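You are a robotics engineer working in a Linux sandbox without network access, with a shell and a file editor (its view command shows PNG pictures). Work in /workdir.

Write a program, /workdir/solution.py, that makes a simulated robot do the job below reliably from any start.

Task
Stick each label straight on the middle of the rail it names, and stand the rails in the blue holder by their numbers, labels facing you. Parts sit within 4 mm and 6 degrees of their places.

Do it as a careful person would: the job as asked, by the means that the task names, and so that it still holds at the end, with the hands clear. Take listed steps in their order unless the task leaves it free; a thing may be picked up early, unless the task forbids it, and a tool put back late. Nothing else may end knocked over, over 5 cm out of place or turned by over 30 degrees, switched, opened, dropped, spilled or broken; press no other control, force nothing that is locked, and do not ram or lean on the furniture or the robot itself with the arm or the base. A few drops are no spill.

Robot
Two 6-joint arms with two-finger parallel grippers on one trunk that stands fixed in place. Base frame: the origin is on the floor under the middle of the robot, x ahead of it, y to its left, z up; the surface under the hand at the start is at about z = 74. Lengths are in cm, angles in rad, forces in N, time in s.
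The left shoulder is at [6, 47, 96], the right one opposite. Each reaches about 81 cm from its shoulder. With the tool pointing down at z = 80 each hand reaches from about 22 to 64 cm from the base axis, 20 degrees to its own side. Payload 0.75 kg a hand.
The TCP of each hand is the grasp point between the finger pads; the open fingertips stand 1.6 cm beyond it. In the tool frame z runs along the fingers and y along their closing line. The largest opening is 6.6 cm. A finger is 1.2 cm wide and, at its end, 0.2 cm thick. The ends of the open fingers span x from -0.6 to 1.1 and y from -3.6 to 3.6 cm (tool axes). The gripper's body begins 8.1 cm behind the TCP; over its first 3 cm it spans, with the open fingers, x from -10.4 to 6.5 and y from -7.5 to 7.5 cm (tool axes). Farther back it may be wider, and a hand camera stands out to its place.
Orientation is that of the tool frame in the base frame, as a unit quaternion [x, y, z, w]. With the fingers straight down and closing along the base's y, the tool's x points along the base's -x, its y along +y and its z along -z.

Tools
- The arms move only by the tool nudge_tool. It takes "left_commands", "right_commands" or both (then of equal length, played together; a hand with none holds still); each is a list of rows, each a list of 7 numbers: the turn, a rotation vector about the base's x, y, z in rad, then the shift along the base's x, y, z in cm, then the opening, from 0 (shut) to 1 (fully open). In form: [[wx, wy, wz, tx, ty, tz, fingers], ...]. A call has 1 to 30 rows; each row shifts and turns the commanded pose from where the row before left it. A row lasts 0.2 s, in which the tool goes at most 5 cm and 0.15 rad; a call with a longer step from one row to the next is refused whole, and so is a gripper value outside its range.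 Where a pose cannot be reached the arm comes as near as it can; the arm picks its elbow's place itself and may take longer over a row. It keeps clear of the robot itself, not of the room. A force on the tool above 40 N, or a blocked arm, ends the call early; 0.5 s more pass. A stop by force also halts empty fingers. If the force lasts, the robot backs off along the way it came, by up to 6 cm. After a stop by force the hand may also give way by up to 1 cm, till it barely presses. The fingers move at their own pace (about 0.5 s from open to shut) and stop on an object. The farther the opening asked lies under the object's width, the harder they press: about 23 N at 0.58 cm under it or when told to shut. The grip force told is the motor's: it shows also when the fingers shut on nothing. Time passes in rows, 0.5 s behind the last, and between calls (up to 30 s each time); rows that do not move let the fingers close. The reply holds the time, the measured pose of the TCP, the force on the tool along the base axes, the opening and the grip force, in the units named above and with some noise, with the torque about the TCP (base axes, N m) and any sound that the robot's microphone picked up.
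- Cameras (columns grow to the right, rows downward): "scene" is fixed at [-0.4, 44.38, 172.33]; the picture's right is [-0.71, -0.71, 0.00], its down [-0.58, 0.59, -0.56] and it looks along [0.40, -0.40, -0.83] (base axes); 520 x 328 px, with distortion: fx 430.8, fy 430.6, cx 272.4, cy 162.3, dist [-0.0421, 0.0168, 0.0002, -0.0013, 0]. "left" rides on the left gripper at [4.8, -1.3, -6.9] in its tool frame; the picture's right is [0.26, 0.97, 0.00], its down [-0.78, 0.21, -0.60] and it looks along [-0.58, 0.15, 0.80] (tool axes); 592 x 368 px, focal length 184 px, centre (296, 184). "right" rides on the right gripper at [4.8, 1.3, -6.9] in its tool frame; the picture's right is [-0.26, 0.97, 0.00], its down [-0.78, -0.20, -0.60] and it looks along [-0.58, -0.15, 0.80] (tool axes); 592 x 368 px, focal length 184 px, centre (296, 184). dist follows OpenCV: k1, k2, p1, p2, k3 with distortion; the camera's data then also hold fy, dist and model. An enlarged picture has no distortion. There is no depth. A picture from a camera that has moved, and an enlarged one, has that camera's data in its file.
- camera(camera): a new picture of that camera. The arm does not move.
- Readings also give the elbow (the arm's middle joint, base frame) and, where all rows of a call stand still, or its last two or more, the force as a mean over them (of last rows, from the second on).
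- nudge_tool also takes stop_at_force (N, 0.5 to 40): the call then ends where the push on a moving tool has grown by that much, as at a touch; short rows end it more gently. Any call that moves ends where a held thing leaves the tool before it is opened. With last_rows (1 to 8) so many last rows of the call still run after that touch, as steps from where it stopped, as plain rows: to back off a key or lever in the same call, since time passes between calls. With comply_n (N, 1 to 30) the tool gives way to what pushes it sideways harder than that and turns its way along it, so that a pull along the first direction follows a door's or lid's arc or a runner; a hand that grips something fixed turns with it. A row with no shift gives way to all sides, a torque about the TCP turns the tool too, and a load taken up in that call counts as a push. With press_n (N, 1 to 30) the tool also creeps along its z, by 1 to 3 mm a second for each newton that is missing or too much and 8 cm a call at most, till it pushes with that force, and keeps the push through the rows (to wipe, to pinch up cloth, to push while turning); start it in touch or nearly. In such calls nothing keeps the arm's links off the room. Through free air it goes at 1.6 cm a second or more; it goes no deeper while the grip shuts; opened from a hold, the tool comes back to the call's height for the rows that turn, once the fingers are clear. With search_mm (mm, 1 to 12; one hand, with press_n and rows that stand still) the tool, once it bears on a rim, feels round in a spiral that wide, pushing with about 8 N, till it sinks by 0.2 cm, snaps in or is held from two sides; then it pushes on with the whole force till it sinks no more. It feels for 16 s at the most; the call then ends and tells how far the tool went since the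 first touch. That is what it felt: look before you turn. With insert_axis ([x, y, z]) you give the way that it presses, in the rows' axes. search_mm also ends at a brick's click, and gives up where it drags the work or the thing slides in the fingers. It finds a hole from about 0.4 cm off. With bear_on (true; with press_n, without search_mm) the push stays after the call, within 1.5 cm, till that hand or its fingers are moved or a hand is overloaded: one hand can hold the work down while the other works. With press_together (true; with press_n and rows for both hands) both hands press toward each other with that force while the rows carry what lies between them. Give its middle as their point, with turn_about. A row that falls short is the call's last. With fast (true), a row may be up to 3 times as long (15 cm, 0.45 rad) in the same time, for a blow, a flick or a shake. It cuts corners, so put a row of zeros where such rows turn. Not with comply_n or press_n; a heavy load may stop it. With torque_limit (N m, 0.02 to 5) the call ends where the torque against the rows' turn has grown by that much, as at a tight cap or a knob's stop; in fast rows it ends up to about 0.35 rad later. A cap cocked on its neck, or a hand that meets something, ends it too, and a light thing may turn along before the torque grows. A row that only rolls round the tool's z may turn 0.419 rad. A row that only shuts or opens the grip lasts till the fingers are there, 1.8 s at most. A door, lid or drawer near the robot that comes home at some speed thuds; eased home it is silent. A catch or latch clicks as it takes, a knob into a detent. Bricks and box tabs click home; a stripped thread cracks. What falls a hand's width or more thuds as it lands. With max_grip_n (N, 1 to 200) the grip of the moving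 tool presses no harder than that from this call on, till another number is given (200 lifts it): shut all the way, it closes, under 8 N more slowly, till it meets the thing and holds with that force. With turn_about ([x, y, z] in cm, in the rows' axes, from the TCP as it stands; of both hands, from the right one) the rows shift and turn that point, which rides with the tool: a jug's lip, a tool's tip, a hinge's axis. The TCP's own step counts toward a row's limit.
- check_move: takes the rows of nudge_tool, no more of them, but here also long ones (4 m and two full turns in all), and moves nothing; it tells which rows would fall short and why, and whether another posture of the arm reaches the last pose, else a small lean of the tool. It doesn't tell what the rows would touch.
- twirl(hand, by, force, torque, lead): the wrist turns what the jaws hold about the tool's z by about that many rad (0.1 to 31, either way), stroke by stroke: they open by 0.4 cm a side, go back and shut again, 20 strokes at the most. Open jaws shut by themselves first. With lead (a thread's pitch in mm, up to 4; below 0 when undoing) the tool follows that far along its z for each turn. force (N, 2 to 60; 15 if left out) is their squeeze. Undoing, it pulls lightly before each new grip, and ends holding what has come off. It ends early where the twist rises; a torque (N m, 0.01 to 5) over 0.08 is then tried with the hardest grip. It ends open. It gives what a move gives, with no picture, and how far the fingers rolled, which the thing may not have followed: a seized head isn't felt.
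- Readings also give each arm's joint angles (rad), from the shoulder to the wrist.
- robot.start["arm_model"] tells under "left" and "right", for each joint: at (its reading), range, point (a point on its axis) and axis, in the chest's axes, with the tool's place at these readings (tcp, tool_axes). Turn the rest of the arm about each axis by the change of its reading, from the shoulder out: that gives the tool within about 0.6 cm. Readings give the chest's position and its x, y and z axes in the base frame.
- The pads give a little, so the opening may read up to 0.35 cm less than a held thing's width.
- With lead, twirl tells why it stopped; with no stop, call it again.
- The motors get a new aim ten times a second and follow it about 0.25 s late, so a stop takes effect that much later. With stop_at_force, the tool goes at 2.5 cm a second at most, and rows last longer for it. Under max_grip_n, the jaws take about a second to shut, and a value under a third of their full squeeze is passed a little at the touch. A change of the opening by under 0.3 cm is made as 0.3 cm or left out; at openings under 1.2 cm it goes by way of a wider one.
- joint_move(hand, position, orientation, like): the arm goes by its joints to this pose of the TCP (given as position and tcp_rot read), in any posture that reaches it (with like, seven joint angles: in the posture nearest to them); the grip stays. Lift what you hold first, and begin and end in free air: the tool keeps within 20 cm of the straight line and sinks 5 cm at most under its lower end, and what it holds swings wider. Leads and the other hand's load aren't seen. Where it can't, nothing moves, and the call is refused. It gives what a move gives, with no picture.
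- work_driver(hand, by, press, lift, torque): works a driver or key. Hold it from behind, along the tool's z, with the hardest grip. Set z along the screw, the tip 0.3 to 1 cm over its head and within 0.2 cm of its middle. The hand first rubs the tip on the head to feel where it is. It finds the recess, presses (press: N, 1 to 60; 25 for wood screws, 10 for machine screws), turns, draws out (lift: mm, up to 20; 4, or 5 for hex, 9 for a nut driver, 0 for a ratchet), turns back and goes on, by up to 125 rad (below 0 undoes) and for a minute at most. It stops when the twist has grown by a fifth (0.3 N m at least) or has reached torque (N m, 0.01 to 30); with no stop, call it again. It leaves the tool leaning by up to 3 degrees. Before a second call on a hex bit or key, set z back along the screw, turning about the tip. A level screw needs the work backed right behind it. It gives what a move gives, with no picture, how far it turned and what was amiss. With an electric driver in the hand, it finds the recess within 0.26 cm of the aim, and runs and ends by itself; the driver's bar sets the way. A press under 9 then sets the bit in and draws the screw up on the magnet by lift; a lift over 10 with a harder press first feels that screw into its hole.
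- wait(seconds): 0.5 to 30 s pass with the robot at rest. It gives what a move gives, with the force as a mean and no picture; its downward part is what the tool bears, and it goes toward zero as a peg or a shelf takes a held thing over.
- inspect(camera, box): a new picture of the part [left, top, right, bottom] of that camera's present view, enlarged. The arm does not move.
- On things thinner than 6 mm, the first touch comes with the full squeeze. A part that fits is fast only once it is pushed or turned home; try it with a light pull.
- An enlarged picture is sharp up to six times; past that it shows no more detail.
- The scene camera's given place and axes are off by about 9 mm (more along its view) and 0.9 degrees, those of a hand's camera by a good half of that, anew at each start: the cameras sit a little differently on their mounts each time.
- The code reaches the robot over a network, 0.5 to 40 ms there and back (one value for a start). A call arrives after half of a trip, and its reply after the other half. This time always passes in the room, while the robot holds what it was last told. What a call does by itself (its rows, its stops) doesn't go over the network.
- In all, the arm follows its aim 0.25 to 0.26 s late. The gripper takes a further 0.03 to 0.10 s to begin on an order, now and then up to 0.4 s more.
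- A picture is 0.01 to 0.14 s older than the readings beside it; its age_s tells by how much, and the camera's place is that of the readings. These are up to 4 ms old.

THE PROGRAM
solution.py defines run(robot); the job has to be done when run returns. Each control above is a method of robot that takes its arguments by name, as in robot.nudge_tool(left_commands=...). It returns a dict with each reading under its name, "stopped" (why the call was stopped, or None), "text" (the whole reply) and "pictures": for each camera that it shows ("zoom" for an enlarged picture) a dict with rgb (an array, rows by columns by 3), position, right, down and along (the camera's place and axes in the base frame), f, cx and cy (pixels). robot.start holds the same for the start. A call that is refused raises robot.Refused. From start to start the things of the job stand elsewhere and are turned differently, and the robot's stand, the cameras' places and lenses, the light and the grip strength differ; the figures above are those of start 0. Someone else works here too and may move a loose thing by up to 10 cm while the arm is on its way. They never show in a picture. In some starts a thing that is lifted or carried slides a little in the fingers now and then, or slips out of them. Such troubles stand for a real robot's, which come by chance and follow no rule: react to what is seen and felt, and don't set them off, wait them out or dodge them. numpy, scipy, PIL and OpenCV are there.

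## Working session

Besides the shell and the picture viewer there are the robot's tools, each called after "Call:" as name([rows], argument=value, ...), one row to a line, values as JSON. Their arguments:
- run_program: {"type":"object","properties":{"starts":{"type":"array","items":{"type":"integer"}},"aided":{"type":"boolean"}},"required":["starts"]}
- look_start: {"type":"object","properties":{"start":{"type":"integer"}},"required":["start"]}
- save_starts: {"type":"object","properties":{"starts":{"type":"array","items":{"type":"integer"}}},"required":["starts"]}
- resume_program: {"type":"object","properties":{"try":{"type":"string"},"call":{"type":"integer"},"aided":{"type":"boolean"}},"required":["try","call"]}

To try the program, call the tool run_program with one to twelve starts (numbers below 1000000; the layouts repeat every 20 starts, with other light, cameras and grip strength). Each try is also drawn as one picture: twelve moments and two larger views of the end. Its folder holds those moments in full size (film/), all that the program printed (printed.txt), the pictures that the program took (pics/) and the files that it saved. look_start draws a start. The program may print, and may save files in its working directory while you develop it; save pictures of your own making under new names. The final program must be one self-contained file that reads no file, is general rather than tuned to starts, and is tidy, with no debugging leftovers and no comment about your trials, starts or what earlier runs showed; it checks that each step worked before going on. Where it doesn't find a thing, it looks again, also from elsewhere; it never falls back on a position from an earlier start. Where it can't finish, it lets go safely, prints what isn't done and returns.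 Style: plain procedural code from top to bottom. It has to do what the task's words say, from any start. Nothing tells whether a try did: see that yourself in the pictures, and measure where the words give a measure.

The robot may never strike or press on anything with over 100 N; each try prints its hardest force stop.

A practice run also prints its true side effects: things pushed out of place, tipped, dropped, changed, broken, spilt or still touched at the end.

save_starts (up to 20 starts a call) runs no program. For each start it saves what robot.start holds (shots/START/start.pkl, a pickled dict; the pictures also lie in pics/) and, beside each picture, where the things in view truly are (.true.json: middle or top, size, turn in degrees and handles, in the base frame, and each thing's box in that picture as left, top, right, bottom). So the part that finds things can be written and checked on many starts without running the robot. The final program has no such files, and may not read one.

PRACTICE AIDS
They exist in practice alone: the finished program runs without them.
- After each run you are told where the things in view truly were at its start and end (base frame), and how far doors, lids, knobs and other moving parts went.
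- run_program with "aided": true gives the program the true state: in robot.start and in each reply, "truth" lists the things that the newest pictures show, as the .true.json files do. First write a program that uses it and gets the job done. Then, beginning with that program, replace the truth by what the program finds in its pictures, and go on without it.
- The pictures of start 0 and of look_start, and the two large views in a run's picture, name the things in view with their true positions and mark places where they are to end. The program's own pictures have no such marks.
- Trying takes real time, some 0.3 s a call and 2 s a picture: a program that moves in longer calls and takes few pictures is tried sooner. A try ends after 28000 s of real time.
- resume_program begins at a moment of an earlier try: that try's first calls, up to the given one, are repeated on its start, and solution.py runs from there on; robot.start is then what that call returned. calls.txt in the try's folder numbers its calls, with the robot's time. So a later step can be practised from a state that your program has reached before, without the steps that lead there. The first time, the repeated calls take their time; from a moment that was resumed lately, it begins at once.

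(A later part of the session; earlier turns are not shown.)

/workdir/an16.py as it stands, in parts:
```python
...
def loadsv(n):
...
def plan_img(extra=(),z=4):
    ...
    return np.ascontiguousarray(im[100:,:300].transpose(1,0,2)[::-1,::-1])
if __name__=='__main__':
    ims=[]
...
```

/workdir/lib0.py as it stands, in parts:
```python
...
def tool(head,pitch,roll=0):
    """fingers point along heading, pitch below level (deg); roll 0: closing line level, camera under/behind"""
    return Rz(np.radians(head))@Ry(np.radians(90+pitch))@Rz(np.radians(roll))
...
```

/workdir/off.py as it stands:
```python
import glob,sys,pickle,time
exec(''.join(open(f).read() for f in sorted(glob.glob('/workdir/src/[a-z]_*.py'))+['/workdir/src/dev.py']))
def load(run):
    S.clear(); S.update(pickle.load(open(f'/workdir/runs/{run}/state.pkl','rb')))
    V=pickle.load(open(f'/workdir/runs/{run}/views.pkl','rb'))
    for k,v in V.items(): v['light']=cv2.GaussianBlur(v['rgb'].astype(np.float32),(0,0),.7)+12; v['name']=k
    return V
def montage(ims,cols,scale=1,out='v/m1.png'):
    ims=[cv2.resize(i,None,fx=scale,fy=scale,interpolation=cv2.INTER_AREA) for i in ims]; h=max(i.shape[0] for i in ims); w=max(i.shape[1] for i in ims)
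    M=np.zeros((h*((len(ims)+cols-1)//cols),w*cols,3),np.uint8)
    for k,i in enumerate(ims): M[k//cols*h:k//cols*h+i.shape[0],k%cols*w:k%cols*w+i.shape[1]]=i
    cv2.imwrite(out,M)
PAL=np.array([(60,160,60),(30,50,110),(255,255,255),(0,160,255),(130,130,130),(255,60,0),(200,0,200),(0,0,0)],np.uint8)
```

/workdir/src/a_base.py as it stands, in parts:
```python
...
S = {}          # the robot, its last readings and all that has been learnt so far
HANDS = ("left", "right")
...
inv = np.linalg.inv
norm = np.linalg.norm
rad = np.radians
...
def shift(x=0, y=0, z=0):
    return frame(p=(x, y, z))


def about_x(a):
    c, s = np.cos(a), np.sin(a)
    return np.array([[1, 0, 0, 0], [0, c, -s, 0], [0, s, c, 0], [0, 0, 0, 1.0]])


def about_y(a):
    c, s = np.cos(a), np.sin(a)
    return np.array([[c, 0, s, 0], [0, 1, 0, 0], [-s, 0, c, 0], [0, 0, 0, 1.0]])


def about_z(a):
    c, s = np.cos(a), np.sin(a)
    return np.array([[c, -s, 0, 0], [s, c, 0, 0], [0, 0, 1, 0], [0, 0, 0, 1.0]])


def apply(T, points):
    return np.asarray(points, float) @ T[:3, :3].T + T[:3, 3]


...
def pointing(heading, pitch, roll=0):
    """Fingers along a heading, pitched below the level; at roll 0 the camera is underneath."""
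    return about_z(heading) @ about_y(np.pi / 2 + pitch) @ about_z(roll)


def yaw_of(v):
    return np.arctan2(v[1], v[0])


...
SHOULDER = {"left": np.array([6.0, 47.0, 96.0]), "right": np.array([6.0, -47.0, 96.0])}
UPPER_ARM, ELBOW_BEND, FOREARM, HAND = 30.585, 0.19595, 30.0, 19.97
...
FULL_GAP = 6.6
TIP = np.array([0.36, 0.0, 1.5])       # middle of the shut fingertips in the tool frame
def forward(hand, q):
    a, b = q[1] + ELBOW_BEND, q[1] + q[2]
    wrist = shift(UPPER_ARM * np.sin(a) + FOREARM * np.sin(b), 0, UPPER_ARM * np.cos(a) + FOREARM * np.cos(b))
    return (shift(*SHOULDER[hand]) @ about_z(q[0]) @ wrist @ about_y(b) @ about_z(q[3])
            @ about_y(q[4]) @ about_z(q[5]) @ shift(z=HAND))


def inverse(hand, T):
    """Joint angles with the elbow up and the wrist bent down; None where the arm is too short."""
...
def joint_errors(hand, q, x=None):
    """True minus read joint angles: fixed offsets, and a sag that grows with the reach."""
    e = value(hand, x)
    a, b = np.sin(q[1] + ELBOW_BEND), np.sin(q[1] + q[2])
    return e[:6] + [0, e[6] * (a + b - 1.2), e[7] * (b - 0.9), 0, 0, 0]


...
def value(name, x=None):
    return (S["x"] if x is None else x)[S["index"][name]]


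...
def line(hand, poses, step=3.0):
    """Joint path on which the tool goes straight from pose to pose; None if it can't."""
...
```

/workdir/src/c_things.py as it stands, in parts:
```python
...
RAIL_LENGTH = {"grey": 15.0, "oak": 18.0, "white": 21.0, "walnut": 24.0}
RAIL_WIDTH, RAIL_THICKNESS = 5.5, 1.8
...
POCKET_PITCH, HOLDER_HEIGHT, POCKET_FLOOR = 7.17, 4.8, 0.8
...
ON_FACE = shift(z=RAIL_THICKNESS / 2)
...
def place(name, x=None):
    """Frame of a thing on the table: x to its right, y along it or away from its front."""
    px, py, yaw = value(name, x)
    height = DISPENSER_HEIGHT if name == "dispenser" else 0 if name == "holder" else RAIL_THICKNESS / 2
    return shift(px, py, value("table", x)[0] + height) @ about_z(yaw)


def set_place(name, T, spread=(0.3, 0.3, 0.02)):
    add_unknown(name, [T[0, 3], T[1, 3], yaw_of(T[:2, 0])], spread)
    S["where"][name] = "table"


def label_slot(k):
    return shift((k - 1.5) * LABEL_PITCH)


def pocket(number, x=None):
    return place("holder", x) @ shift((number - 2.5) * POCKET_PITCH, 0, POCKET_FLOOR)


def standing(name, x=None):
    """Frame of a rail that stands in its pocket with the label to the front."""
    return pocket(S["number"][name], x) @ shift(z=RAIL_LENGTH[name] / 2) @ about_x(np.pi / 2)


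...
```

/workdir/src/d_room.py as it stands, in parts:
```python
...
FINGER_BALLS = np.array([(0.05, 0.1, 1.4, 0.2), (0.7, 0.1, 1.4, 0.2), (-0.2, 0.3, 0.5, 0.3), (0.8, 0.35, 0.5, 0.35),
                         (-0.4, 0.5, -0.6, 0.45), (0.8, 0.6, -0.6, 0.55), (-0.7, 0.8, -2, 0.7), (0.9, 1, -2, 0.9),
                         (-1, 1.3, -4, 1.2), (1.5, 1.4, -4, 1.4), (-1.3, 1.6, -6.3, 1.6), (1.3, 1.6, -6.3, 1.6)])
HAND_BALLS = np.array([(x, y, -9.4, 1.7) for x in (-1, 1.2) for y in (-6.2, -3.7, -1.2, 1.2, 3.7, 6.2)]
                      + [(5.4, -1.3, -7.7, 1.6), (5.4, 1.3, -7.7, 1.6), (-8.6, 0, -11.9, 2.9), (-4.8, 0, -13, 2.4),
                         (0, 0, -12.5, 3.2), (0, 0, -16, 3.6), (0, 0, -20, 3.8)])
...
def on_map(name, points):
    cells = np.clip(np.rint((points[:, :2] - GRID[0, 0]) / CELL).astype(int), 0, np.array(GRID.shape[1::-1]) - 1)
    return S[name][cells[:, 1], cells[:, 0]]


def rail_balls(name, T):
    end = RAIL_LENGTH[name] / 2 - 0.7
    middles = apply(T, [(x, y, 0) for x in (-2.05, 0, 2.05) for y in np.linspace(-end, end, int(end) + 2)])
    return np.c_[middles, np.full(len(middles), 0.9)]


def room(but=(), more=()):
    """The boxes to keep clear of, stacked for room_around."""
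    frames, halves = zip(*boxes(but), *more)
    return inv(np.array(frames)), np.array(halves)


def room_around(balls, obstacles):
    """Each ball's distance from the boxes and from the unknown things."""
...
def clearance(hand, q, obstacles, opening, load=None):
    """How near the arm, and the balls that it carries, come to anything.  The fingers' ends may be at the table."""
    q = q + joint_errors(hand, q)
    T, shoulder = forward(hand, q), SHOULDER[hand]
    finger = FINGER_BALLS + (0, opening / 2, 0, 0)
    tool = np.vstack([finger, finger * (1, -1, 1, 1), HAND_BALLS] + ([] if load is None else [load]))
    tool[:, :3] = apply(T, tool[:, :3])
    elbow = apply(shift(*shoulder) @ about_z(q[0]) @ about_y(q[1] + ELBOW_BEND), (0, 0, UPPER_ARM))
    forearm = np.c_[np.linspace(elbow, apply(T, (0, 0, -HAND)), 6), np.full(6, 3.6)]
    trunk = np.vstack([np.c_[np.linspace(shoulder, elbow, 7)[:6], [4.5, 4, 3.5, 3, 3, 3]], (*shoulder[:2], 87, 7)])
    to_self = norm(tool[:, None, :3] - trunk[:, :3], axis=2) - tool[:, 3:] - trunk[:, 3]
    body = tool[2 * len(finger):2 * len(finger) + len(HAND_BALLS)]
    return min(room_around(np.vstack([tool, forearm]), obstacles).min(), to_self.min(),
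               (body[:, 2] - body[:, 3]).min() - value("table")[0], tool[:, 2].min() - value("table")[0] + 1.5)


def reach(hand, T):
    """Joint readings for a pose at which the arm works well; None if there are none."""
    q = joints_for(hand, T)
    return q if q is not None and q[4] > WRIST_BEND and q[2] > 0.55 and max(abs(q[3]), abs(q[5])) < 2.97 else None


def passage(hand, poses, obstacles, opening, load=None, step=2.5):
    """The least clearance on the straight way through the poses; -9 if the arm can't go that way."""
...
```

```bash
cd /workdir && cat > src/f_plan.py <<'E'


# ---------------------------------------------------------------- planning

UP = shift(z=5)
ENOUGH = 0.5        # the least clearance of a planned move that the cameras guide

# Moves with a label.  Each row: opening, pitch in degrees, and the y and z of the fingertip on its glue side.
PEELING = [(0, None, -1.2, 2), (0, None, -0.5, 3.5), (0, None, 0.3, 5), (0, None, 0, 9)]
OVER_RAIL = [(0, 60, -4, 9), (0, 50, -0.7, 5.5)]
TOUCHING = [(0, 50, -0.95, 3.3), (0, 50, -1.45, 2.3)]
LAYING = [(0, 50, -1.58, 2.0), (0, 50, -1.7, 1.7), (0, 50, -1.9, 1.35), (0, 50, -2.25, 0.9)]
LETTING_GO = [(0.8, 55, -2.35, 0.6), (1.6, 70, -2.45, 0.4), (2.4, 85, -2.55, 0.35), (2.4, 100, -2.55, 0.5),
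              (2.4, 100, -2.55, 0.1), (3.2, 100, -3.3, 0.25), (4.0, 100, -4.1, 0.4), (4.0, 90, -3.5, 3)]


def at_label(T, opening, pitch, y, z):
    """The tool at a label whose frame is T, with the fingers closing across the paper."""
    return T @ shift(0, y, z) @ pointing(np.pi / 2, rad(pitch), np.pi / 2) @ shift(*((0, opening / 2, 0) - TIP))


def picking(pitch):
    """The way in under a label's free end, and the way that peels it off."""
    under = -2.98 + 0.5 / np.tan(rad(pitch))
    return ([(2.6, pitch, y, z) for y, z in ((-4.5, 4), (-3.8, -0.5), (under, -0.5), (under + 0.1, 0.3))],
            [(0, pitch, y, z) for _, _, y, z in PEELING])


def plan_pick(name):
    """The pitch at which the rail's label can be taken; None if there is none."""
    T, obstacles = place("dispenser") @ label_slot(S["slot"][name]), room()
    for least, pitch in product((0.1, -1.5), (65, 60, 70, 55, 50, 75, 45, 80)):
        poses = [at_label(T, *row) for part in picking(pitch) for row in part]
        if min(passage("right", poses[:4], obstacles, 2.6), passage("right", poses[3:], obstacles, 0)) > least:
            return pitch
    return None


def can_label(name, T):
    poses = [at_label(T @ ON_FACE, *row) for row in OVER_RAIL[1:] + LAYING[-1:] + LETTING_GO[:4] + LETTING_GO[-2:]]
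    return passage("right", poses, room([name]), 2.4, step=4) > 1


def grasp_pose(along, pitch):
    """The tool in a rail's frame, across its width and leaning toward its lower end."""
    return shift(y=along) @ pointing(-np.pi / 2, rad(pitch)) @ shift(*-TIP)


def raising(name, T, twist):
    """Poses of a rail that is tipped up over its lower end, turned by twist and lifted."""
    hinge = shift(0, -RAIL_LENGTH[name] / 2, -RAIL_THICKNESS / 2)
    return [shift(z=0.25 * min(a / 20, 1) + max(a - 70, 0) / 10) @ T @ hinge @ about_z(twist * a / 90)
            @ about_x(rad(a)) @ inv(hinge) for a in range(0, 91, 10)]


def over_pocket(name, height):
    """An upright rail with its lower end this high over the holder's top."""
    return shift(z=HOLDER_HEIGHT - POCKET_FLOOR + height) @ standing(name)


def way_to_holder(name, T, twist):
    upright = raising(name, T, twist)[-1]
    return [upright, shift(z=over_pocket(name, 2.5)[2, 3] - upright[2, 3]) @ upright, over_pocket(name, 2.5)]


def end_grasps(name):
    """The hands and grasps with which the rail can be put in its pocket."""
    found, obstacles = [], room([name])
    for hand, pitch in product(("right", "left"), (65, 55, 75, 85)):
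        G = grasp_pose(RAIL_LENGTH[name] / 2 - 1.9, pitch)
        seated = standing(name) @ G
        if passage(hand, [over_pocket(name, 2.5) @ G, seated, seated @ shift(z=-4)], obstacles, 6.2) > 0.1:
            found.append((hand, G))
    return found


def plan_standing(name, T, grasps):
    """Hand, grasp and twist that take a rail lying at T to its pocket; None if there are none."""
    obstacles = room([name])
    for hand, G in grasps:
        if passage(hand, [UP @ T @ G, T @ G], obstacles, FULL_GAP) < ENOUGH:
            continue
        load = rail_balls(name, inv(G))
        for twist in rad((0, 40, -40, 80, -80)):
            poses = [R @ G for R in raising(name, T, twist)[1:-1] + way_to_holder(name, T, twist)]
            if passage(hand, [T @ G] + poses, obstacles, RAIL_WIDTH, load, 4) > 0.4:
                return hand, G, twist
    return None


CARRY_GRASPS = [about_z(half_turn) @ grasp_pose(along, pitch)
                for along, pitch in sorted(product((0, 2.5, -2.5, 4, -4), (90, 75, 105, 60, 120)),
                                           key=lambda g: g[0] ** 2 + abs(g[1] - 90) / 3) for half_turn in (0, np.pi)]


def lifting(name, T, hand, G, obstacles, least):
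    """Poses in which a hand lifts a rail from T, drawing it out first if need be; None if it can't."""
    if reach(hand, T @ G) is None or passage(hand, [UP @ T @ G, T @ G], obstacles, FULL_GAP, step=5) < least:
        return None
    for out in (0, 5, -5, 10, -10):
        poses = [UP @ T] if out == 0 else [T @ shift(z=0.6), T @ shift(0, out, 0.6), UP @ T @ shift(y=out)]
        if passage(hand, [R @ G for R in [T] + poses], obstacles, RAIL_WIDTH, rail_balls(name, inv(G))) > 0:
            return poses
    return None


def ways_to_lift(name, T):
    """All the hands and grasps that lift a rail from T, the roomy ones first."""
    obstacles, found = room([name]), {}
    for least, k, hand in product((0.9, 0.25), range(len(CARRY_GRASPS)), HANDS):
        if (hand, k) not in found and not (hand == "right" and S["label in hand"]):
            if poses := lifting(name, T, hand, CARRY_GRASPS[k], obstacles, least):
                found[hand, k] = poses
    return [(hand, CARRY_GRASPS[k], poses) for (hand, k), poses in found.items()]


def free_places(name):
    """Places on the table with room round the rail, the roomy ones before the holder first."""
    obstacles, found, handy = room([name]), [], place("holder") @ shift(y=-15)
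    for x, y, yaw in product(range(22, 60, 2), range(-54, 40, 3), rad(range(0, 180, 15))):
        T = shift(x, y, value("table")[0] + RAIL_THICKNESS / 2) @ about_z(yaw)
        balls = np.vstack([rail_balls(name, T), rail_balls(name, UP @ T)])
        space = min(room_around(balls, obstacles).min(), on_map("to rim", balls).min() - 1)
        if space > 1.2:
            found.append((norm(T[:2, 3] - handy[:2, 3]) / 10 - min(space, 4), T))
    return [T @ about_z(half_turn) for _, T in sorted(found, key=lambda f: f[0]) for half_turn in (0, np.pi)]


def plan_carry(name, suits):
    """Hand, grasp, lift and goal of the next carry that brings a rail to a place that suits."""
    obstacles, places, goals = room([name]), free_places(name), []
    ways = ways_to_lift(name, place(name))
    nudge = shift(0.6, 0.6) @ about_z(0.05)

    def way_to(T, ways):
        return next(((hand, G, poses, T) for hand, G, poses in ways if reach(hand, T @ G) is not None
                     and passage(hand, [UP @ T @ G, T @ G], obstacles, FULL_GAP, step=5) > 0.9), None)

    for T in places if ways else ():
        if all(suits(T @ N) for N in (np.eye(4), nudge, inv(nudge))):
            goals.append(T)
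            if plan := way_to(T, ways):
                return plan
            if len(goals) == 25:
                break
    for T in places[::2] if goals else ():
        if (plan := way_to(T, ways)) and any(way_to(goal, onward) for onward in [ways_to_lift(name, T)]
                                             for goal in goals):
            return plan
    return None
E
python3 - <<'E'
import re
s=open('/workdir/src/d_room.py').read()
old='''    return min(room_around(np.vstack([tool, forearm]), obstacles).min(), to_self.min(),
               (body[:, 2] - body[:, 3]).min() - value("table")[0], tool[:, 2].min() - value("table")[0] + 1.5)'''
new='''    lowest = min((body[:, 2] - body[:, 3]).min(), (tool[:, 2] - tool[:, 3]).min() + 1)
    return min(room_around(np.vstack([tool, forearm]), obstacles).min(), to_self.min(), lowest - value("table")[0])'''
assert old in s
open('/workdir/src/d_room.py','w').write(s.replace(old,new))
E
cat > an18.py <<'E'
from an16 import *
from multiprocessing import Pool
def sim(n,perturb=0):
    loadsv(20+n%20); log=[]; extra=[]; t0=time.time(); im0=None
    rng=np.random.default_rng(n)
    if n>=20:
        for name in RAIL_LENGTH:
            v=value(name).copy()
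            for _ in range(100):
                a=rng.uniform(0,6.3); r=rng.uniform(3,10); value(name)[:]=v+[r*np.cos(a),r*np.sin(a),rng.uniform(-.5,.5)]
                b=rail_balls(name,place(name))
                if room_around(b,room([name])).min()>.7 and on_map('to rim',b).min()>1: break
            else: value(name)[:]=v
    x0=S['x'].copy(); todo=list(RAIL_LENGTH); fails=0
    log.append(str([plan_pick(k) for k in S['slot']]))
    while todo and fails<len(todo):
        name=todo[0]; gs=end_grasps(name); s=name[:3]+':'
        suits=lambda T: can_label(name,T) and plan_standing(name,T,gs)
        for k in range(4):
            T=next((T for T in (place(name),place(name)@about_z(np.pi)) if suits(T)),None)
            if T is not None: s+='*'+plan_standing(name,T,gs)[0][0]; S['where'][name]='holder'; todo.pop(0); fails=0; break
            p=plan_carry(name,suits)
            if not p: s+='NONE'; todo.append(todo.pop(0)); fails+=1; break
            s+=p[0][0].upper()+('d' if len(p[2])>1 else ''); set_place(name,p[3]); extra.append((name,p[3]))
        log.append(s)
    S['x'][:len(x0)]=x0; S['where']={k:'table' for k in S['where']}
    im=plan_img(extra); cv2.putText(im,str(n),(5,20),0,.7,(0,255,255),2)
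    return f"{n} {' '.join(log)} {'FAILED' if todo else ''} {time.time()-t0:.0f}s",im
if __name__=='__main__':
    cv2.setNumThreads(0)
    with Pool() as p: R=p.map(sim,range(int(sys.argv[1]),int(sys.argv[2])),1)
    for s,_ in R: print(s)
    montage([r[1] for r in R],4,.75)
E
nproc; export OMP_NUM_THREADS=1 OPENBLAS_NUM_THREADS=1; time timeout 550 python3 an18.py 0 20
```

```text
2
0 [55, 50, 50, 70] gre:R*r oak:NONE whi:L*r wal:NONE oak:NONE FAILED 40s
1 [50, 70, 75, 65] gre:R*r oak:R*r whi:NONE wal:R*r whi:NONE FAILED 17s
2 [70, 65, 65, 65] gre:R*r oak:R*r whi:LR*r wal:R*r  10s
3 [70, 70, 65, 65] gre:R*r oak:R*r whi:NONE wal:R*r whi:L*r  9s
4 [70, 70, 75, 70] gre:Rd*r oak:L*r whi:NONE wal:NONE FAILED 14s
5 [70, 70, 70, 65] gre:R*r oak:LdR*r whi:NONE wal:Rd*r whi:NONE FAILED 35s
6 [70, 70, 65, 65] gre:R*r oak:L*r whi:L*r wal:NONE FAILED 11s
7 [70, 65, 65, 65] gre:R*r oak:R*r whi:L*r wal:R*r  9s
8 [75, 75, 70, 65] gre:*r oak:L*r whi:L*r wal:L*r  5s
9 [65, 70, 70, 65] gre:R*r oak:R*r whi:LR*r wal:NONE FAILED 17s
10 [50, 70, 70, 70] gre:R*r oak:Ld*r whi:L*r wal:NONE FAILED 12s
11 [70, 65, 65, 65] gre:R*r oak:R*r whi:NONE wal:NONE FAILED 8s
12 [65, 65, 70, 70] gre:R*r oak:L*r whi:L*r wal:L*r  6s
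13 [65, 65, 65, 65] gre:R*r oak:L*r whi:L*r wal:NONE FAILED 8s
14 [70, 70, 65, 65] gre:R*r oak:L*r whi:L*r wal:L*r  6s
15 [65, 65, 65, 65] gre:R*r oak:L*r whi:L*r wal:L*r  6s
16 [70, 75, 75, 65] gre:R*r oak:L*r whi:L*r wal:L*r  7s
17 [65, 65, 65, 65] gre:*r oak:R*r whi:L*r wal:R*r  7s
18 [65, 70, 70, 65] gre:R*r oak:R*r whi:LR*r wal:R*r  10s
19 [65, 65, 65, 65] gre:R*r oak:R*r whi:L*r wal:R*r  7s
real	2m3.874s
user	3m59.273s
sys	0m0.228s
```

View /workdir/v/m1.png

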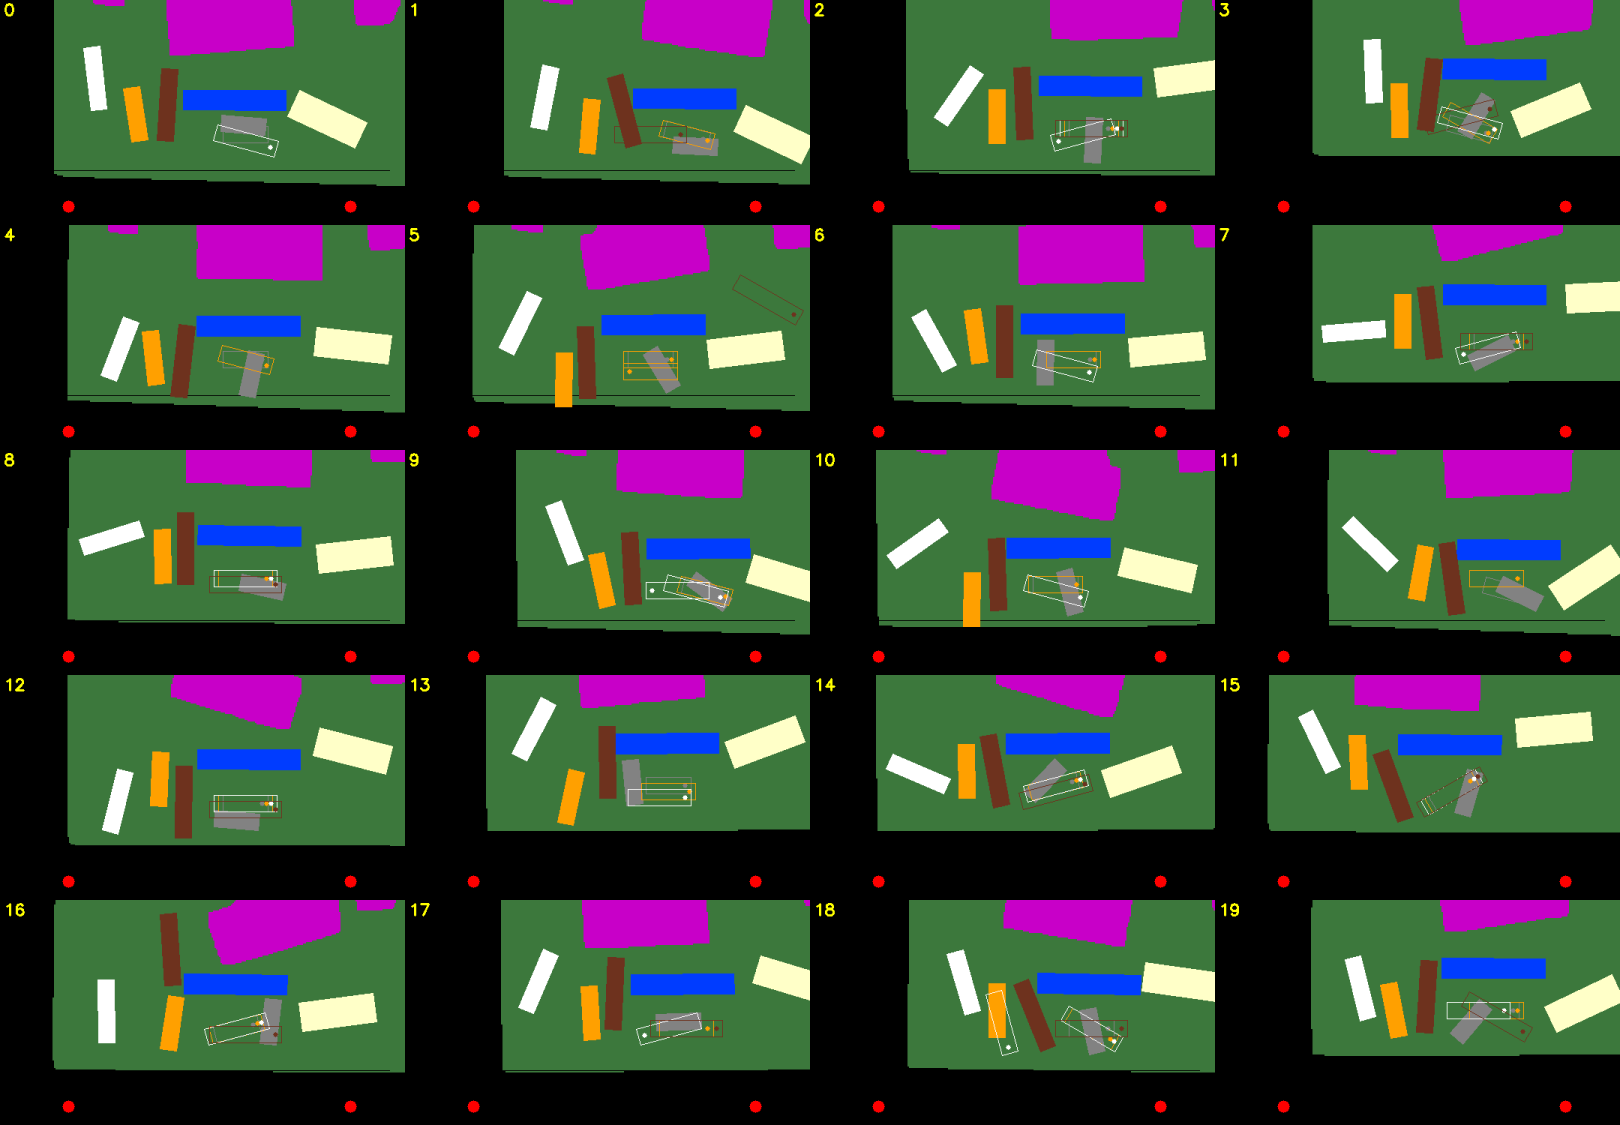

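```bash
cd /workdir && cat > an19.py <<'E'
from an16 import *
from collections import Counter
for n,name,done in ((0,'oak',['grey']),(0,'walnut',['grey','oak','white']),(6,'walnut',['grey','oak','white']),(13,'walnut',['grey','oak','white']),(11,'white',['grey','oak'])):
    loadsv(20+n)
    for d in done: S['where'][d]='holder'
    gs=end_grasps(name); P=free_places(name); print(n,name,[(h,round(np.degrees(np.arcsin(-G[2,2])))) for h,G in gs],len(P),'ways',len(ways_to_lift(name,place(name))))
    P=[T for T in P if T[0,3]<value('holder')[0] and -45<T[1,3]<15]
    L=Counter();St=Counter();B=Counter();A=Counter()
    for T in P[::3]:
        h=round(np.degrees(yaw_of(T[:2,1]))/15)*15; l=can_label(name,T); s=plan_standing(name,T,gs) is not None
        A[h]+=1; L[h]+=l; St[h]+=s; B[h]+=l and s
    print(' '.join(f'{h}:{A[h]}/{L[h]}/{St[h]}/{B[h]}' for h in sorted(A)))
E
export OMP_NUM_THREADS=1 OPENBLAS_NUM_THREADS=1; time python3 an19.py
```

```text
0 oak [('right', 65), ('right', 55), ('right', 75), ('right', 85)] 1934 ways 48
-135:2/0/0/0 -120:8/4/0/0 -105:16/8/0/0 -90:20/2/6/0 -75:6/0/2/0 -60:4/0/0/0 -45:2/0/0/0 45:4/0/0/0 60:7/0/0/0 75:12/0/0/0 90:17/5/0/0 105:5/2/0/0 120:4/1/0/0 135:4/0/0/0
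0 walnut [('right', 65), ('right', 55), ('right', 75), ('right', 85), ('left', 65), ('left', 55), ('left', 75), ('left', 85)] 3628 ways 43
-165:1/0/0/0 -150:2/0/0/0 -135:1/0/0/0 -120:7/2/0/0 -105:17/6/0/0 -90:23/1/1/0 -75:9/0/2/0 -60:7/0/0/0 45:3/0/3/0 60:5/0/1/0 75:16/1/5/0 90:26/3/3/0 105:10/0/0/0
6 walnut [('right', 65), ('right', 55), ('right', 75), ('right', 85), ('left', 65), ('left', 75), ('left', 85)] 3274 ways 63
-165:5/0/0/0 -150:8/0/0/0 -135:8/0/0/0 -120:15/1/0/0 -105:20/6/0/0 -90:29/2/2/0 -75:11/0/4/0 -60:1/0/0/0 -45:3/0/0/0 -30:4/0/0/0 -15:5/0/2/0 0:7/0/4/0 15:7/0/4/0 30:5/0/5/0 45:11/0/9/0 60:13/0/4/0 75:15/1/6/0 90:23/2/6/0 105:12/1/1/0 120:6/1/0/0 135:2/0/0/0 150:3/0/0/0 165:5/0/0/0 180:4/0/0/0
13 walnut [('right', 65), ('right', 55), ('right', 75), ('right', 85)] 3362 ways 0
-165:8/0/0/0 -150:16/0/0/0 -135:16/1/0/0 -120:38/16/9/9 -105:33/13/13/12 -90:47/12/19/7 -75:46/6/29/5 -60:18/0/7/0 -45:12/0/3/0 -30:4/0/0/0 -15:3/0/0/0 0:7/0/0/0 15:7/0/0/0 30:12/0/0/0 45:19/1/0/0 60:20/4/0/0 75:41/23/0/0 90:53/35/0/0 105:34/14/0/0 120:15/6/0/0 135:2/0/0/0 150:8/0/0/0 165:6/0/0/0 180:7/0/0/0
11 white [('right', 65), ('right', 55), ('right', 75), ('right', 85)] 2760 ways 50
-165:9/0/0/0 -150:9/0/0/0 -135:7/0/0/0 -120:9/1/0/0 -105:8/1/1/1 -90:7/2/2/1 -75:8/0/0/0 -60:7/0/0/0 -45:7/0/0/0 -30:9/0/0/0 -15:7/0/0/0 0:12/0/0/0 15:8/0/0/0 30:5/0/0/0 45:6/0/0/0 60:9/0/0/0 75:6/0/0/0 90:12/0/0/0 105:8/0/0/0 120:4/0/0/0 135:6/0/0/0 150:3/0/0/0 165:6/0/0/0 180:10/0/0/0
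real	0m25.733s
user	0m25.249s
sys	0m0.050s
```

```bash
cd /workdir && cat > an20.py <<'E'
from an16 import *
from collections import Counter
def why(hand,poses,obst,op,load=None):
    for i,T in enumerate(poses):
        q=inverse(hand,T)
        if q is None or q[2]<.55: return f'far{i}'
        if q[4]<.25: return f'sing{i}'
        if q[4]>2.19: return f'q4max{i}'
        if abs(q[3])>2.97: return f'q3_{i}'
        if abs(q[5])>2.97: return f'q5_{i}'
    p=line(hand,poses,4)
    if p is None: return 'jump'
    if any(q[4]<.25 for q in p): return 'singmid'
    c=[clearance(hand,q,obst,op,load) for q in p]
    if min(c)<.4: return f'clear{int(10*np.argmin(c)/len(c))}'
    return 'ok'
if __name__=='__main__':
  for n,name,done in ((0,'oak',['grey']),(0,'walnut',['grey','oak','white']),(11,'white',['grey','oak'])):
    loadsv(20+n)
    for d in done: S['where'][d]='holder'
    gs=end_grasps(name); P=free_places(name); ob=room([name])
    for h,G in gs: print(h,inverse(h,standing(name)@G).round(2))
    P=[T for T in P if T[0,3]<value('holder')[0] and -45<T[1,3]<15]
    for hd in (-105,-90,90):
        Q=[T for T in P if round(np.degrees(yaw_of(T[:2,1]))/15)*15==hd][::2]
        print(n,name,hd,'label',Counter(why('right',[at_label(T @ ON_FACE, *row) for row in OVER_RAIL[1:] + LAYING[-1:] + LETTING_GO[:4] + LETTING_GO[-2:]],ob,2.4) for T in Q).most_common(5))
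        for h,G in gs[:1]:
            for tw in (0,40,80,120):
                twist=rad(tw)*-np.sign(hd)
                print('    ',tw,Counter(why(h,[R@G for R in raising(name,T,twist)[:-1]+way_to_holder(name,T,twist)],ob,5.5,rail_balls(name,inv(G))) for T in Q).most_common(5))
E
export OMP_NUM_THREADS=1 OPENBLAS_NUM_THREADS=1; time python3 an20.py
```

```text
right [ 1.15  0.41  1.95 -1.53  0.98 -0.89]
right [ 1.1   0.36  1.89 -1.29  0.87 -1.14]
right [ 1.18  0.49  1.97 -1.71  1.12 -0.7 ]
right [ 1.19  0.59  1.98 -1.84  1.29 -0.55]
0 oak -105 label [('ok', 11), ('far0', 6), ('jump', 1)]
     0 [('sing0', 11), ('q4max8', 3), ('q4max9', 2), ('far8', 1), ('q4max10', 1)]
     40 [('sing0', 11), ('clear0', 4), ('q4max10', 2), ('q4max9', 1)]
     80 [('sing0', 11), ('clear0', 5), ('singmid', 1), ('clear1', 1)]
     120 [('sing0', 11), ('clear1', 3), ('clear0', 2), ('clear2', 1), ('singmid', 1)]
0 oak -90 label [('ok', 18), ('far0', 4), ('far1', 3), ('q5_5', 1)]
     0 [('far7', 6), ('q4max9', 5), ('far8', 4), ('far6', 3), ('far5', 3)]
     40 [('ok', 6), ('clear0', 6), ('far7', 4), ('far9', 3), ('far5', 3)]
     80 [('clear0', 12), ('ok', 10), ('far4', 2), ('far6', 1), ('far5', 1)]
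     120 [('clear0', 11), ('ok', 8), ('clear1', 3), ('clear2', 1), ('far5', 1)]
0 oak 90 label [('ok', 11), ('clear0', 11), ('clear1', 1), ('clear3', 1), ('clear2', 1)]
     0 [('jump', 19), ('far0', 7)]
     40 [('jump', 11), ('sing7', 7), ('far0', 7), ('sing6', 1)]
     80 [('far0', 7), ('q5_4', 5), ('q5_5', 5), ('sing6', 4), ('q5_3', 3)]
     120 [('q5_3', 8), ('q5_2', 7), ('far0', 7), ('q5_4', 2), ('q5_5', 1)]
right [ 1.26  0.69  1.21 -1.22  1.16 -1.38]
right [ 1.23  0.67  1.12 -1.    1.16 -1.58]
right [ 1.28  0.72  1.27 -1.44  1.21 -1.21]
right [ 1.29  0.78  1.3  -1.63  1.29 -1.07]
left [-1.23  0.53  1.5   1.29  1.09  1.26]
left [-1.19  0.5   1.42  1.05  1.06  1.48]
left [-1.25  0.57  1.55  1.51  1.16  1.07]
left [-1.26  0.64  1.58  1.69  1.27  0.92]
0 walnut -105 label [('ok', 12), ('far0', 12), ('jump', 1)]
     0 [('sing0', 11), ('far4', 4), ('q4max7', 3), ('q4max8', 2), ('far7', 1)]
     40 [('sing0', 11), ('far4', 4), ('far8', 2), ('q4max8', 2), ('q4max9', 2)]
     80 [('sing0', 11), ('clear0', 4), ('far4', 3), ('far3', 3), ('ok', 2)]
     120 [('sing0', 11), ('far3', 5), ('clear2', 2), ('clear3', 2), ('clear0', 2)]
0 walnut -90 label [('far0', 20), ('ok', 11), ('far1', 3), ('clear7', 1)]
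     0 [('far5', 8), ('far4', 8), ('far6', 6), ('far7', 5), ('q4max9', 3)]
     40 [('far4', 8), ('far6', 6), ('far5', 6), ('far7', 4), ('clear0', 4)]
     80 [('far3', 8), ('far4', 7), ('clear0', 6), ('far5', 4), ('ok', 3)]
     120 [('far3', 9), ('clear0', 7), ('far4', 7), ('clear2', 5), ('far5', 3)]
0 walnut 90 label [('clear0', 12), ('ok', 9), ('far5', 6), ('clear1', 2), ('clear7', 2)]
     0 [('far0', 27), ('jump', 8)]
     40 [('far0', 27), ('jump', 6), ('sing8', 1), ('sing9', 1)]
     80 [('far0', 27), ('q5_4', 4), ('jump', 2), ('q5_7', 1), ('q4max9', 1)]
     120 [('far0', 27), ('q5_3', 3), ('q5_5', 3), ('q5_2', 1), ('q5_4', 1)]
right [ 0.95  0.08  2.35 -1.72  0.85 -0.8 ]
right [ 0.9   0.02  2.28 -1.42  0.71 -1.13]
right [ 0.99  0.17  2.4  -1.93  1.05 -0.55]
right [ 1.01  0.3   2.42 -2.05  1.27 -0.38]
11 white -105 label [('far0', 10), ('ok', 2)]
     0 [('far3', 6), ('far4', 4), ('q4max8', 2)]
     40 [('far3', 6), ('far4', 3), ('ok', 1), ('clear0', 1), ('far2', 1)]
     80 [('far3', 7), ('far4', 2), ('clear2', 1), ('ok', 1), ('far2', 1)]
     120 [('far3', 6), ('far2', 4), ('clear2', 2)]
11 white -90 label [('far0', 11), ('ok', 4), ('clear7', 1)]
     0 [('far3', 6), ('q4max9', 4), ('far4', 3), ('q4max8', 1), ('far2', 1)]
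     40 [('far3', 5), ('far4', 3), ('far2', 3), ('ok', 2), ('clear1', 2)]
     80 [('far2', 5), ('far3', 4), ('clear1', 2), ('clear0', 2), ('far4', 2)]
     120 [('far2', 6), ('clear0', 4), ('far3', 4), ('clear1', 1), ('far1', 1)]
11 white 90 label [('far4', 6), ('clear0', 4), ('far5', 3), ('clear5', 1), ('clear4', 1)]
     0 [('far0', 11), ('jump', 5)]
     40 [('far0', 11), ('jump', 5)]
     80 [('far0', 11), ('sing7', 4), ('q5_7', 1)]
     120 [('far0', 11), ('q5_5', 4), ('q5_4', 1)]
real	0m6.325s
user	0m6.181s
sys	0m0.032s
```

```bash
cd /workdir && cat > an21.py <<'E'
from an20 import *
def parts(hand,q,obstacles,opening):
    q = q + joint_errors(hand, q)
    T, shoulder = forward(hand, q), SHOULDER[hand]
    finger = FINGER_BALLS + (0, opening / 2, 0, 0)
    tool = np.vstack([finger, finger * (1, -1, 1, 1), HAND_BALLS]); loc=tool.copy()
    tool[:, :3] = apply(T, tool[:, :3])
    elbow = apply(shift(*shoulder) @ about_z(q[0]) @ about_y(q[1] + ELBOW_BEND), (0, 0, UPPER_ARM))
    forearm = np.c_[np.linspace(elbow, apply(T, (0, 0, -HAND)), 6), np.full(6, 3.6)]
    trunk = np.vstack([np.c_[np.linspace(shoulder, elbow, 7)[:6], [4.5, 4, 3.5, 3, 3, 3]], (*shoulder[:2], 87, 7)])
    to_self = norm(tool[:, None, :3] - trunk[:, :3], axis=2) - tool[:, 3:] - trunk[:, 3]
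    r=room_around(tool,obstacles); i,j=np.unravel_index(to_self.argmin(),to_self.shape)
    return 'room',round(r.min(),2),loc[r.argmin()],tool[r.argmin(),:3].round(0),'self',round(to_self.min(),2),loc[i],j
if __name__=='__main__':
    loadsv(20); name='oak'; S['where']['grey']='holder'; ob=room([name]); print(value('holder'))
    P=[T for T in free_places(name) if T[0,3]<value('holder')[0] and -45<T[1,3]<15]
    for hd in (-90,90):
        for T in [T for T in P if round(np.degrees(yaw_of(T[:2,1]))/15)*15==hd][::5]:
            poses=[at_label(T @ ON_FACE, *row) for row in OVER_RAIL[1:] + LAYING[-1:] + LETTING_GO[:4] + LETTING_GO[-2:]]
            p=line('right',[poses[0]]+poses,4)
            if p: c=[clearance('right',q,ob,2.4) for q in p]; print(hd,T[:2,3],round(min(c),2),np.argmin(c),len(c),can_label(name,T),*parts('right',p[np.argmin(c)],ob,2.4))
    loadsv(21)
    for p in (55,65,75,80):
        T=at_label(place('dispenser')@label_slot(3),2.6,p,-3.8,-.5); print(p,*parts('right',inverse('right',T),room(),2.6))
E
export OMP_NUM_THREADS=1 OPENBLAS_NUM_THREADS=1; time python3 an21.py
```

```text
[41.515 -8.246 -1.574]
-90 [26. -9.] 0.67 2 16 False room 0.67 [ -8.6   0.  -11.9   2.9] [17.  2. 87.] self 21.08 [-1.   6.2 -9.4  1.7] 5
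-90 [ 26. -12.] 0.67 2 16 False room 0.67 [ -8.6   0.  -11.9   2.9] [17. -1. 87.] self 21.39 [-1.   6.2 -9.4  1.7] 5
-90 [ 26. -18.] 0.67 2 16 False room 0.67 [ -8.6   0.  -11.9   2.9] [17. -7. 87.] self 21.83 [-1.   6.2 -9.4  1.7] 5
-90 [ 24. -18.] 0.67 2 16 False room 0.67 [ -8.6   0.  -11.9   2.9] [15. -7. 87.] self 21.73 [-1.   6.2 -9.4  1.7] 5
-90 [ 30. -18.] 1.79 2 16 True room 1.79 [ -8.6   0.  -11.9   2.9] [21. -7. 87.] self 22.07 [-1.   6.2 -9.4  1.7] 5
-90 [ 24. -30.] 0.67 2 16 False room 0.67 [ -8.6   0.  -11.9   2.9] [ 15. -19.  87.] self 18.58 [-1.   6.2 -9.4  1.7] 6
-90 [ 24. -33.] 0.67 2 16 False room 0.67 [ -8.6   0.  -11.9   2.9] [ 15. -22.  87.] self 16.28 [-1.   6.2 -9.4  1.7] 6
90 [26. -9.] 1.36 2 16 True room 1.36 [ 5.4 -1.3 -7.7  1.6] [ 21. -18.  83.] self 19.02 [  0.    0.  -20.    3.8] 3
90 [ 26. -12.] 1.36 2 16 True room 1.36 [ 5.4 -1.3 -7.7  1.6] [ 21. -21.  83.] self 17.43 [  0.    0.  -20.    3.8] 2
90 [28. -3.] 1.45 2 16 True room 1.45 [ -8.6   0.  -11.9   2.9] [ 37. -14.  87.] self 21.84 [  0.    0.  -20.    3.8] 4
90 [ 26. -18.] 1.36 2 16 True room 1.36 [ 5.4 -1.3 -7.7  1.6] [ 21. -27.  83.] self 14.12 [  0.    0.  -20.    3.8] 6
90 [32. -9.] -3.28 2 16 False room -3.28 [ -8.6   0.  -11.9   2.9] [ 41. -20.  87.] self 21.23 [  0.    0.  -20.    3.8] 4
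90 [24. -3.] -0.64 2 16 False room -0.64 [ 5.4 -1.3 -7.7  1.6] [ 19. -12.  83.] self 20.87 [  0.    0.  -20.    3.8] 4
90 [ 24. -18.] -0.64 2 16 False room -0.64 [ 5.4 -1.3 -7.7  1.6] [ 19. -27.  83.] self 12.52 [  0.    0.  -20.    3.8] 6
90 [ 30. -18.] -1.28 8 16 False room -1.28 [ -8.6   0.  -11.9   2.9] [ 39. -22.  90.] self 21.1 [  0.    0.  -20.    3.8] 4
90 [ 24. -30.] -0.64 2 16 False room -0.64 [ 5.4 -1.3 -7.7  1.6] [ 19. -39.  83.] self 7.06 [ 5.4 -1.3 -7.7  1.6] 6
90 [34. -3.] -0.44 2 16 False room -0.44 [ -8.6   0.  -11.9   2.9] [ 43. -14.  87.] self 22.93 [  0.    0.  -20.    3.8] 5
90 [ 24. -33.] -0.84 2 16 False room -0.84 [-1.  -6.2 -9.4  1.7] [ 25. -47.  81.] self 5.8 [ 5.4 -1.3 -7.7  1.6] 6
55 room -1.31 [-0.4  -1.8  -0.6   0.45] [ 17. -57.  82.] self -1.98 [ 1.2 -6.2 -9.4  1.7] 6
65 room -1.12 [-0.4  -1.8  -0.6   0.45] [ 17. -58.  83.] self -0.59 [ 1.2 -6.2 -9.4  1.7] 6
75 room -0.86 [-0.4  -1.8  -0.6   0.45] [ 18. -58.  83.] self 1.19 [ 1.2 -6.2 -9.4  1.7] 6
80 room -0.72 [-0.4  -1.8  -0.6   0.45] [ 18. -58.  83.] self 2.16 [ 1.2 -6.2 -9.4  1.7] 6
real	0m1.538s
user	0m1.459s
sys	0m0.021s
```

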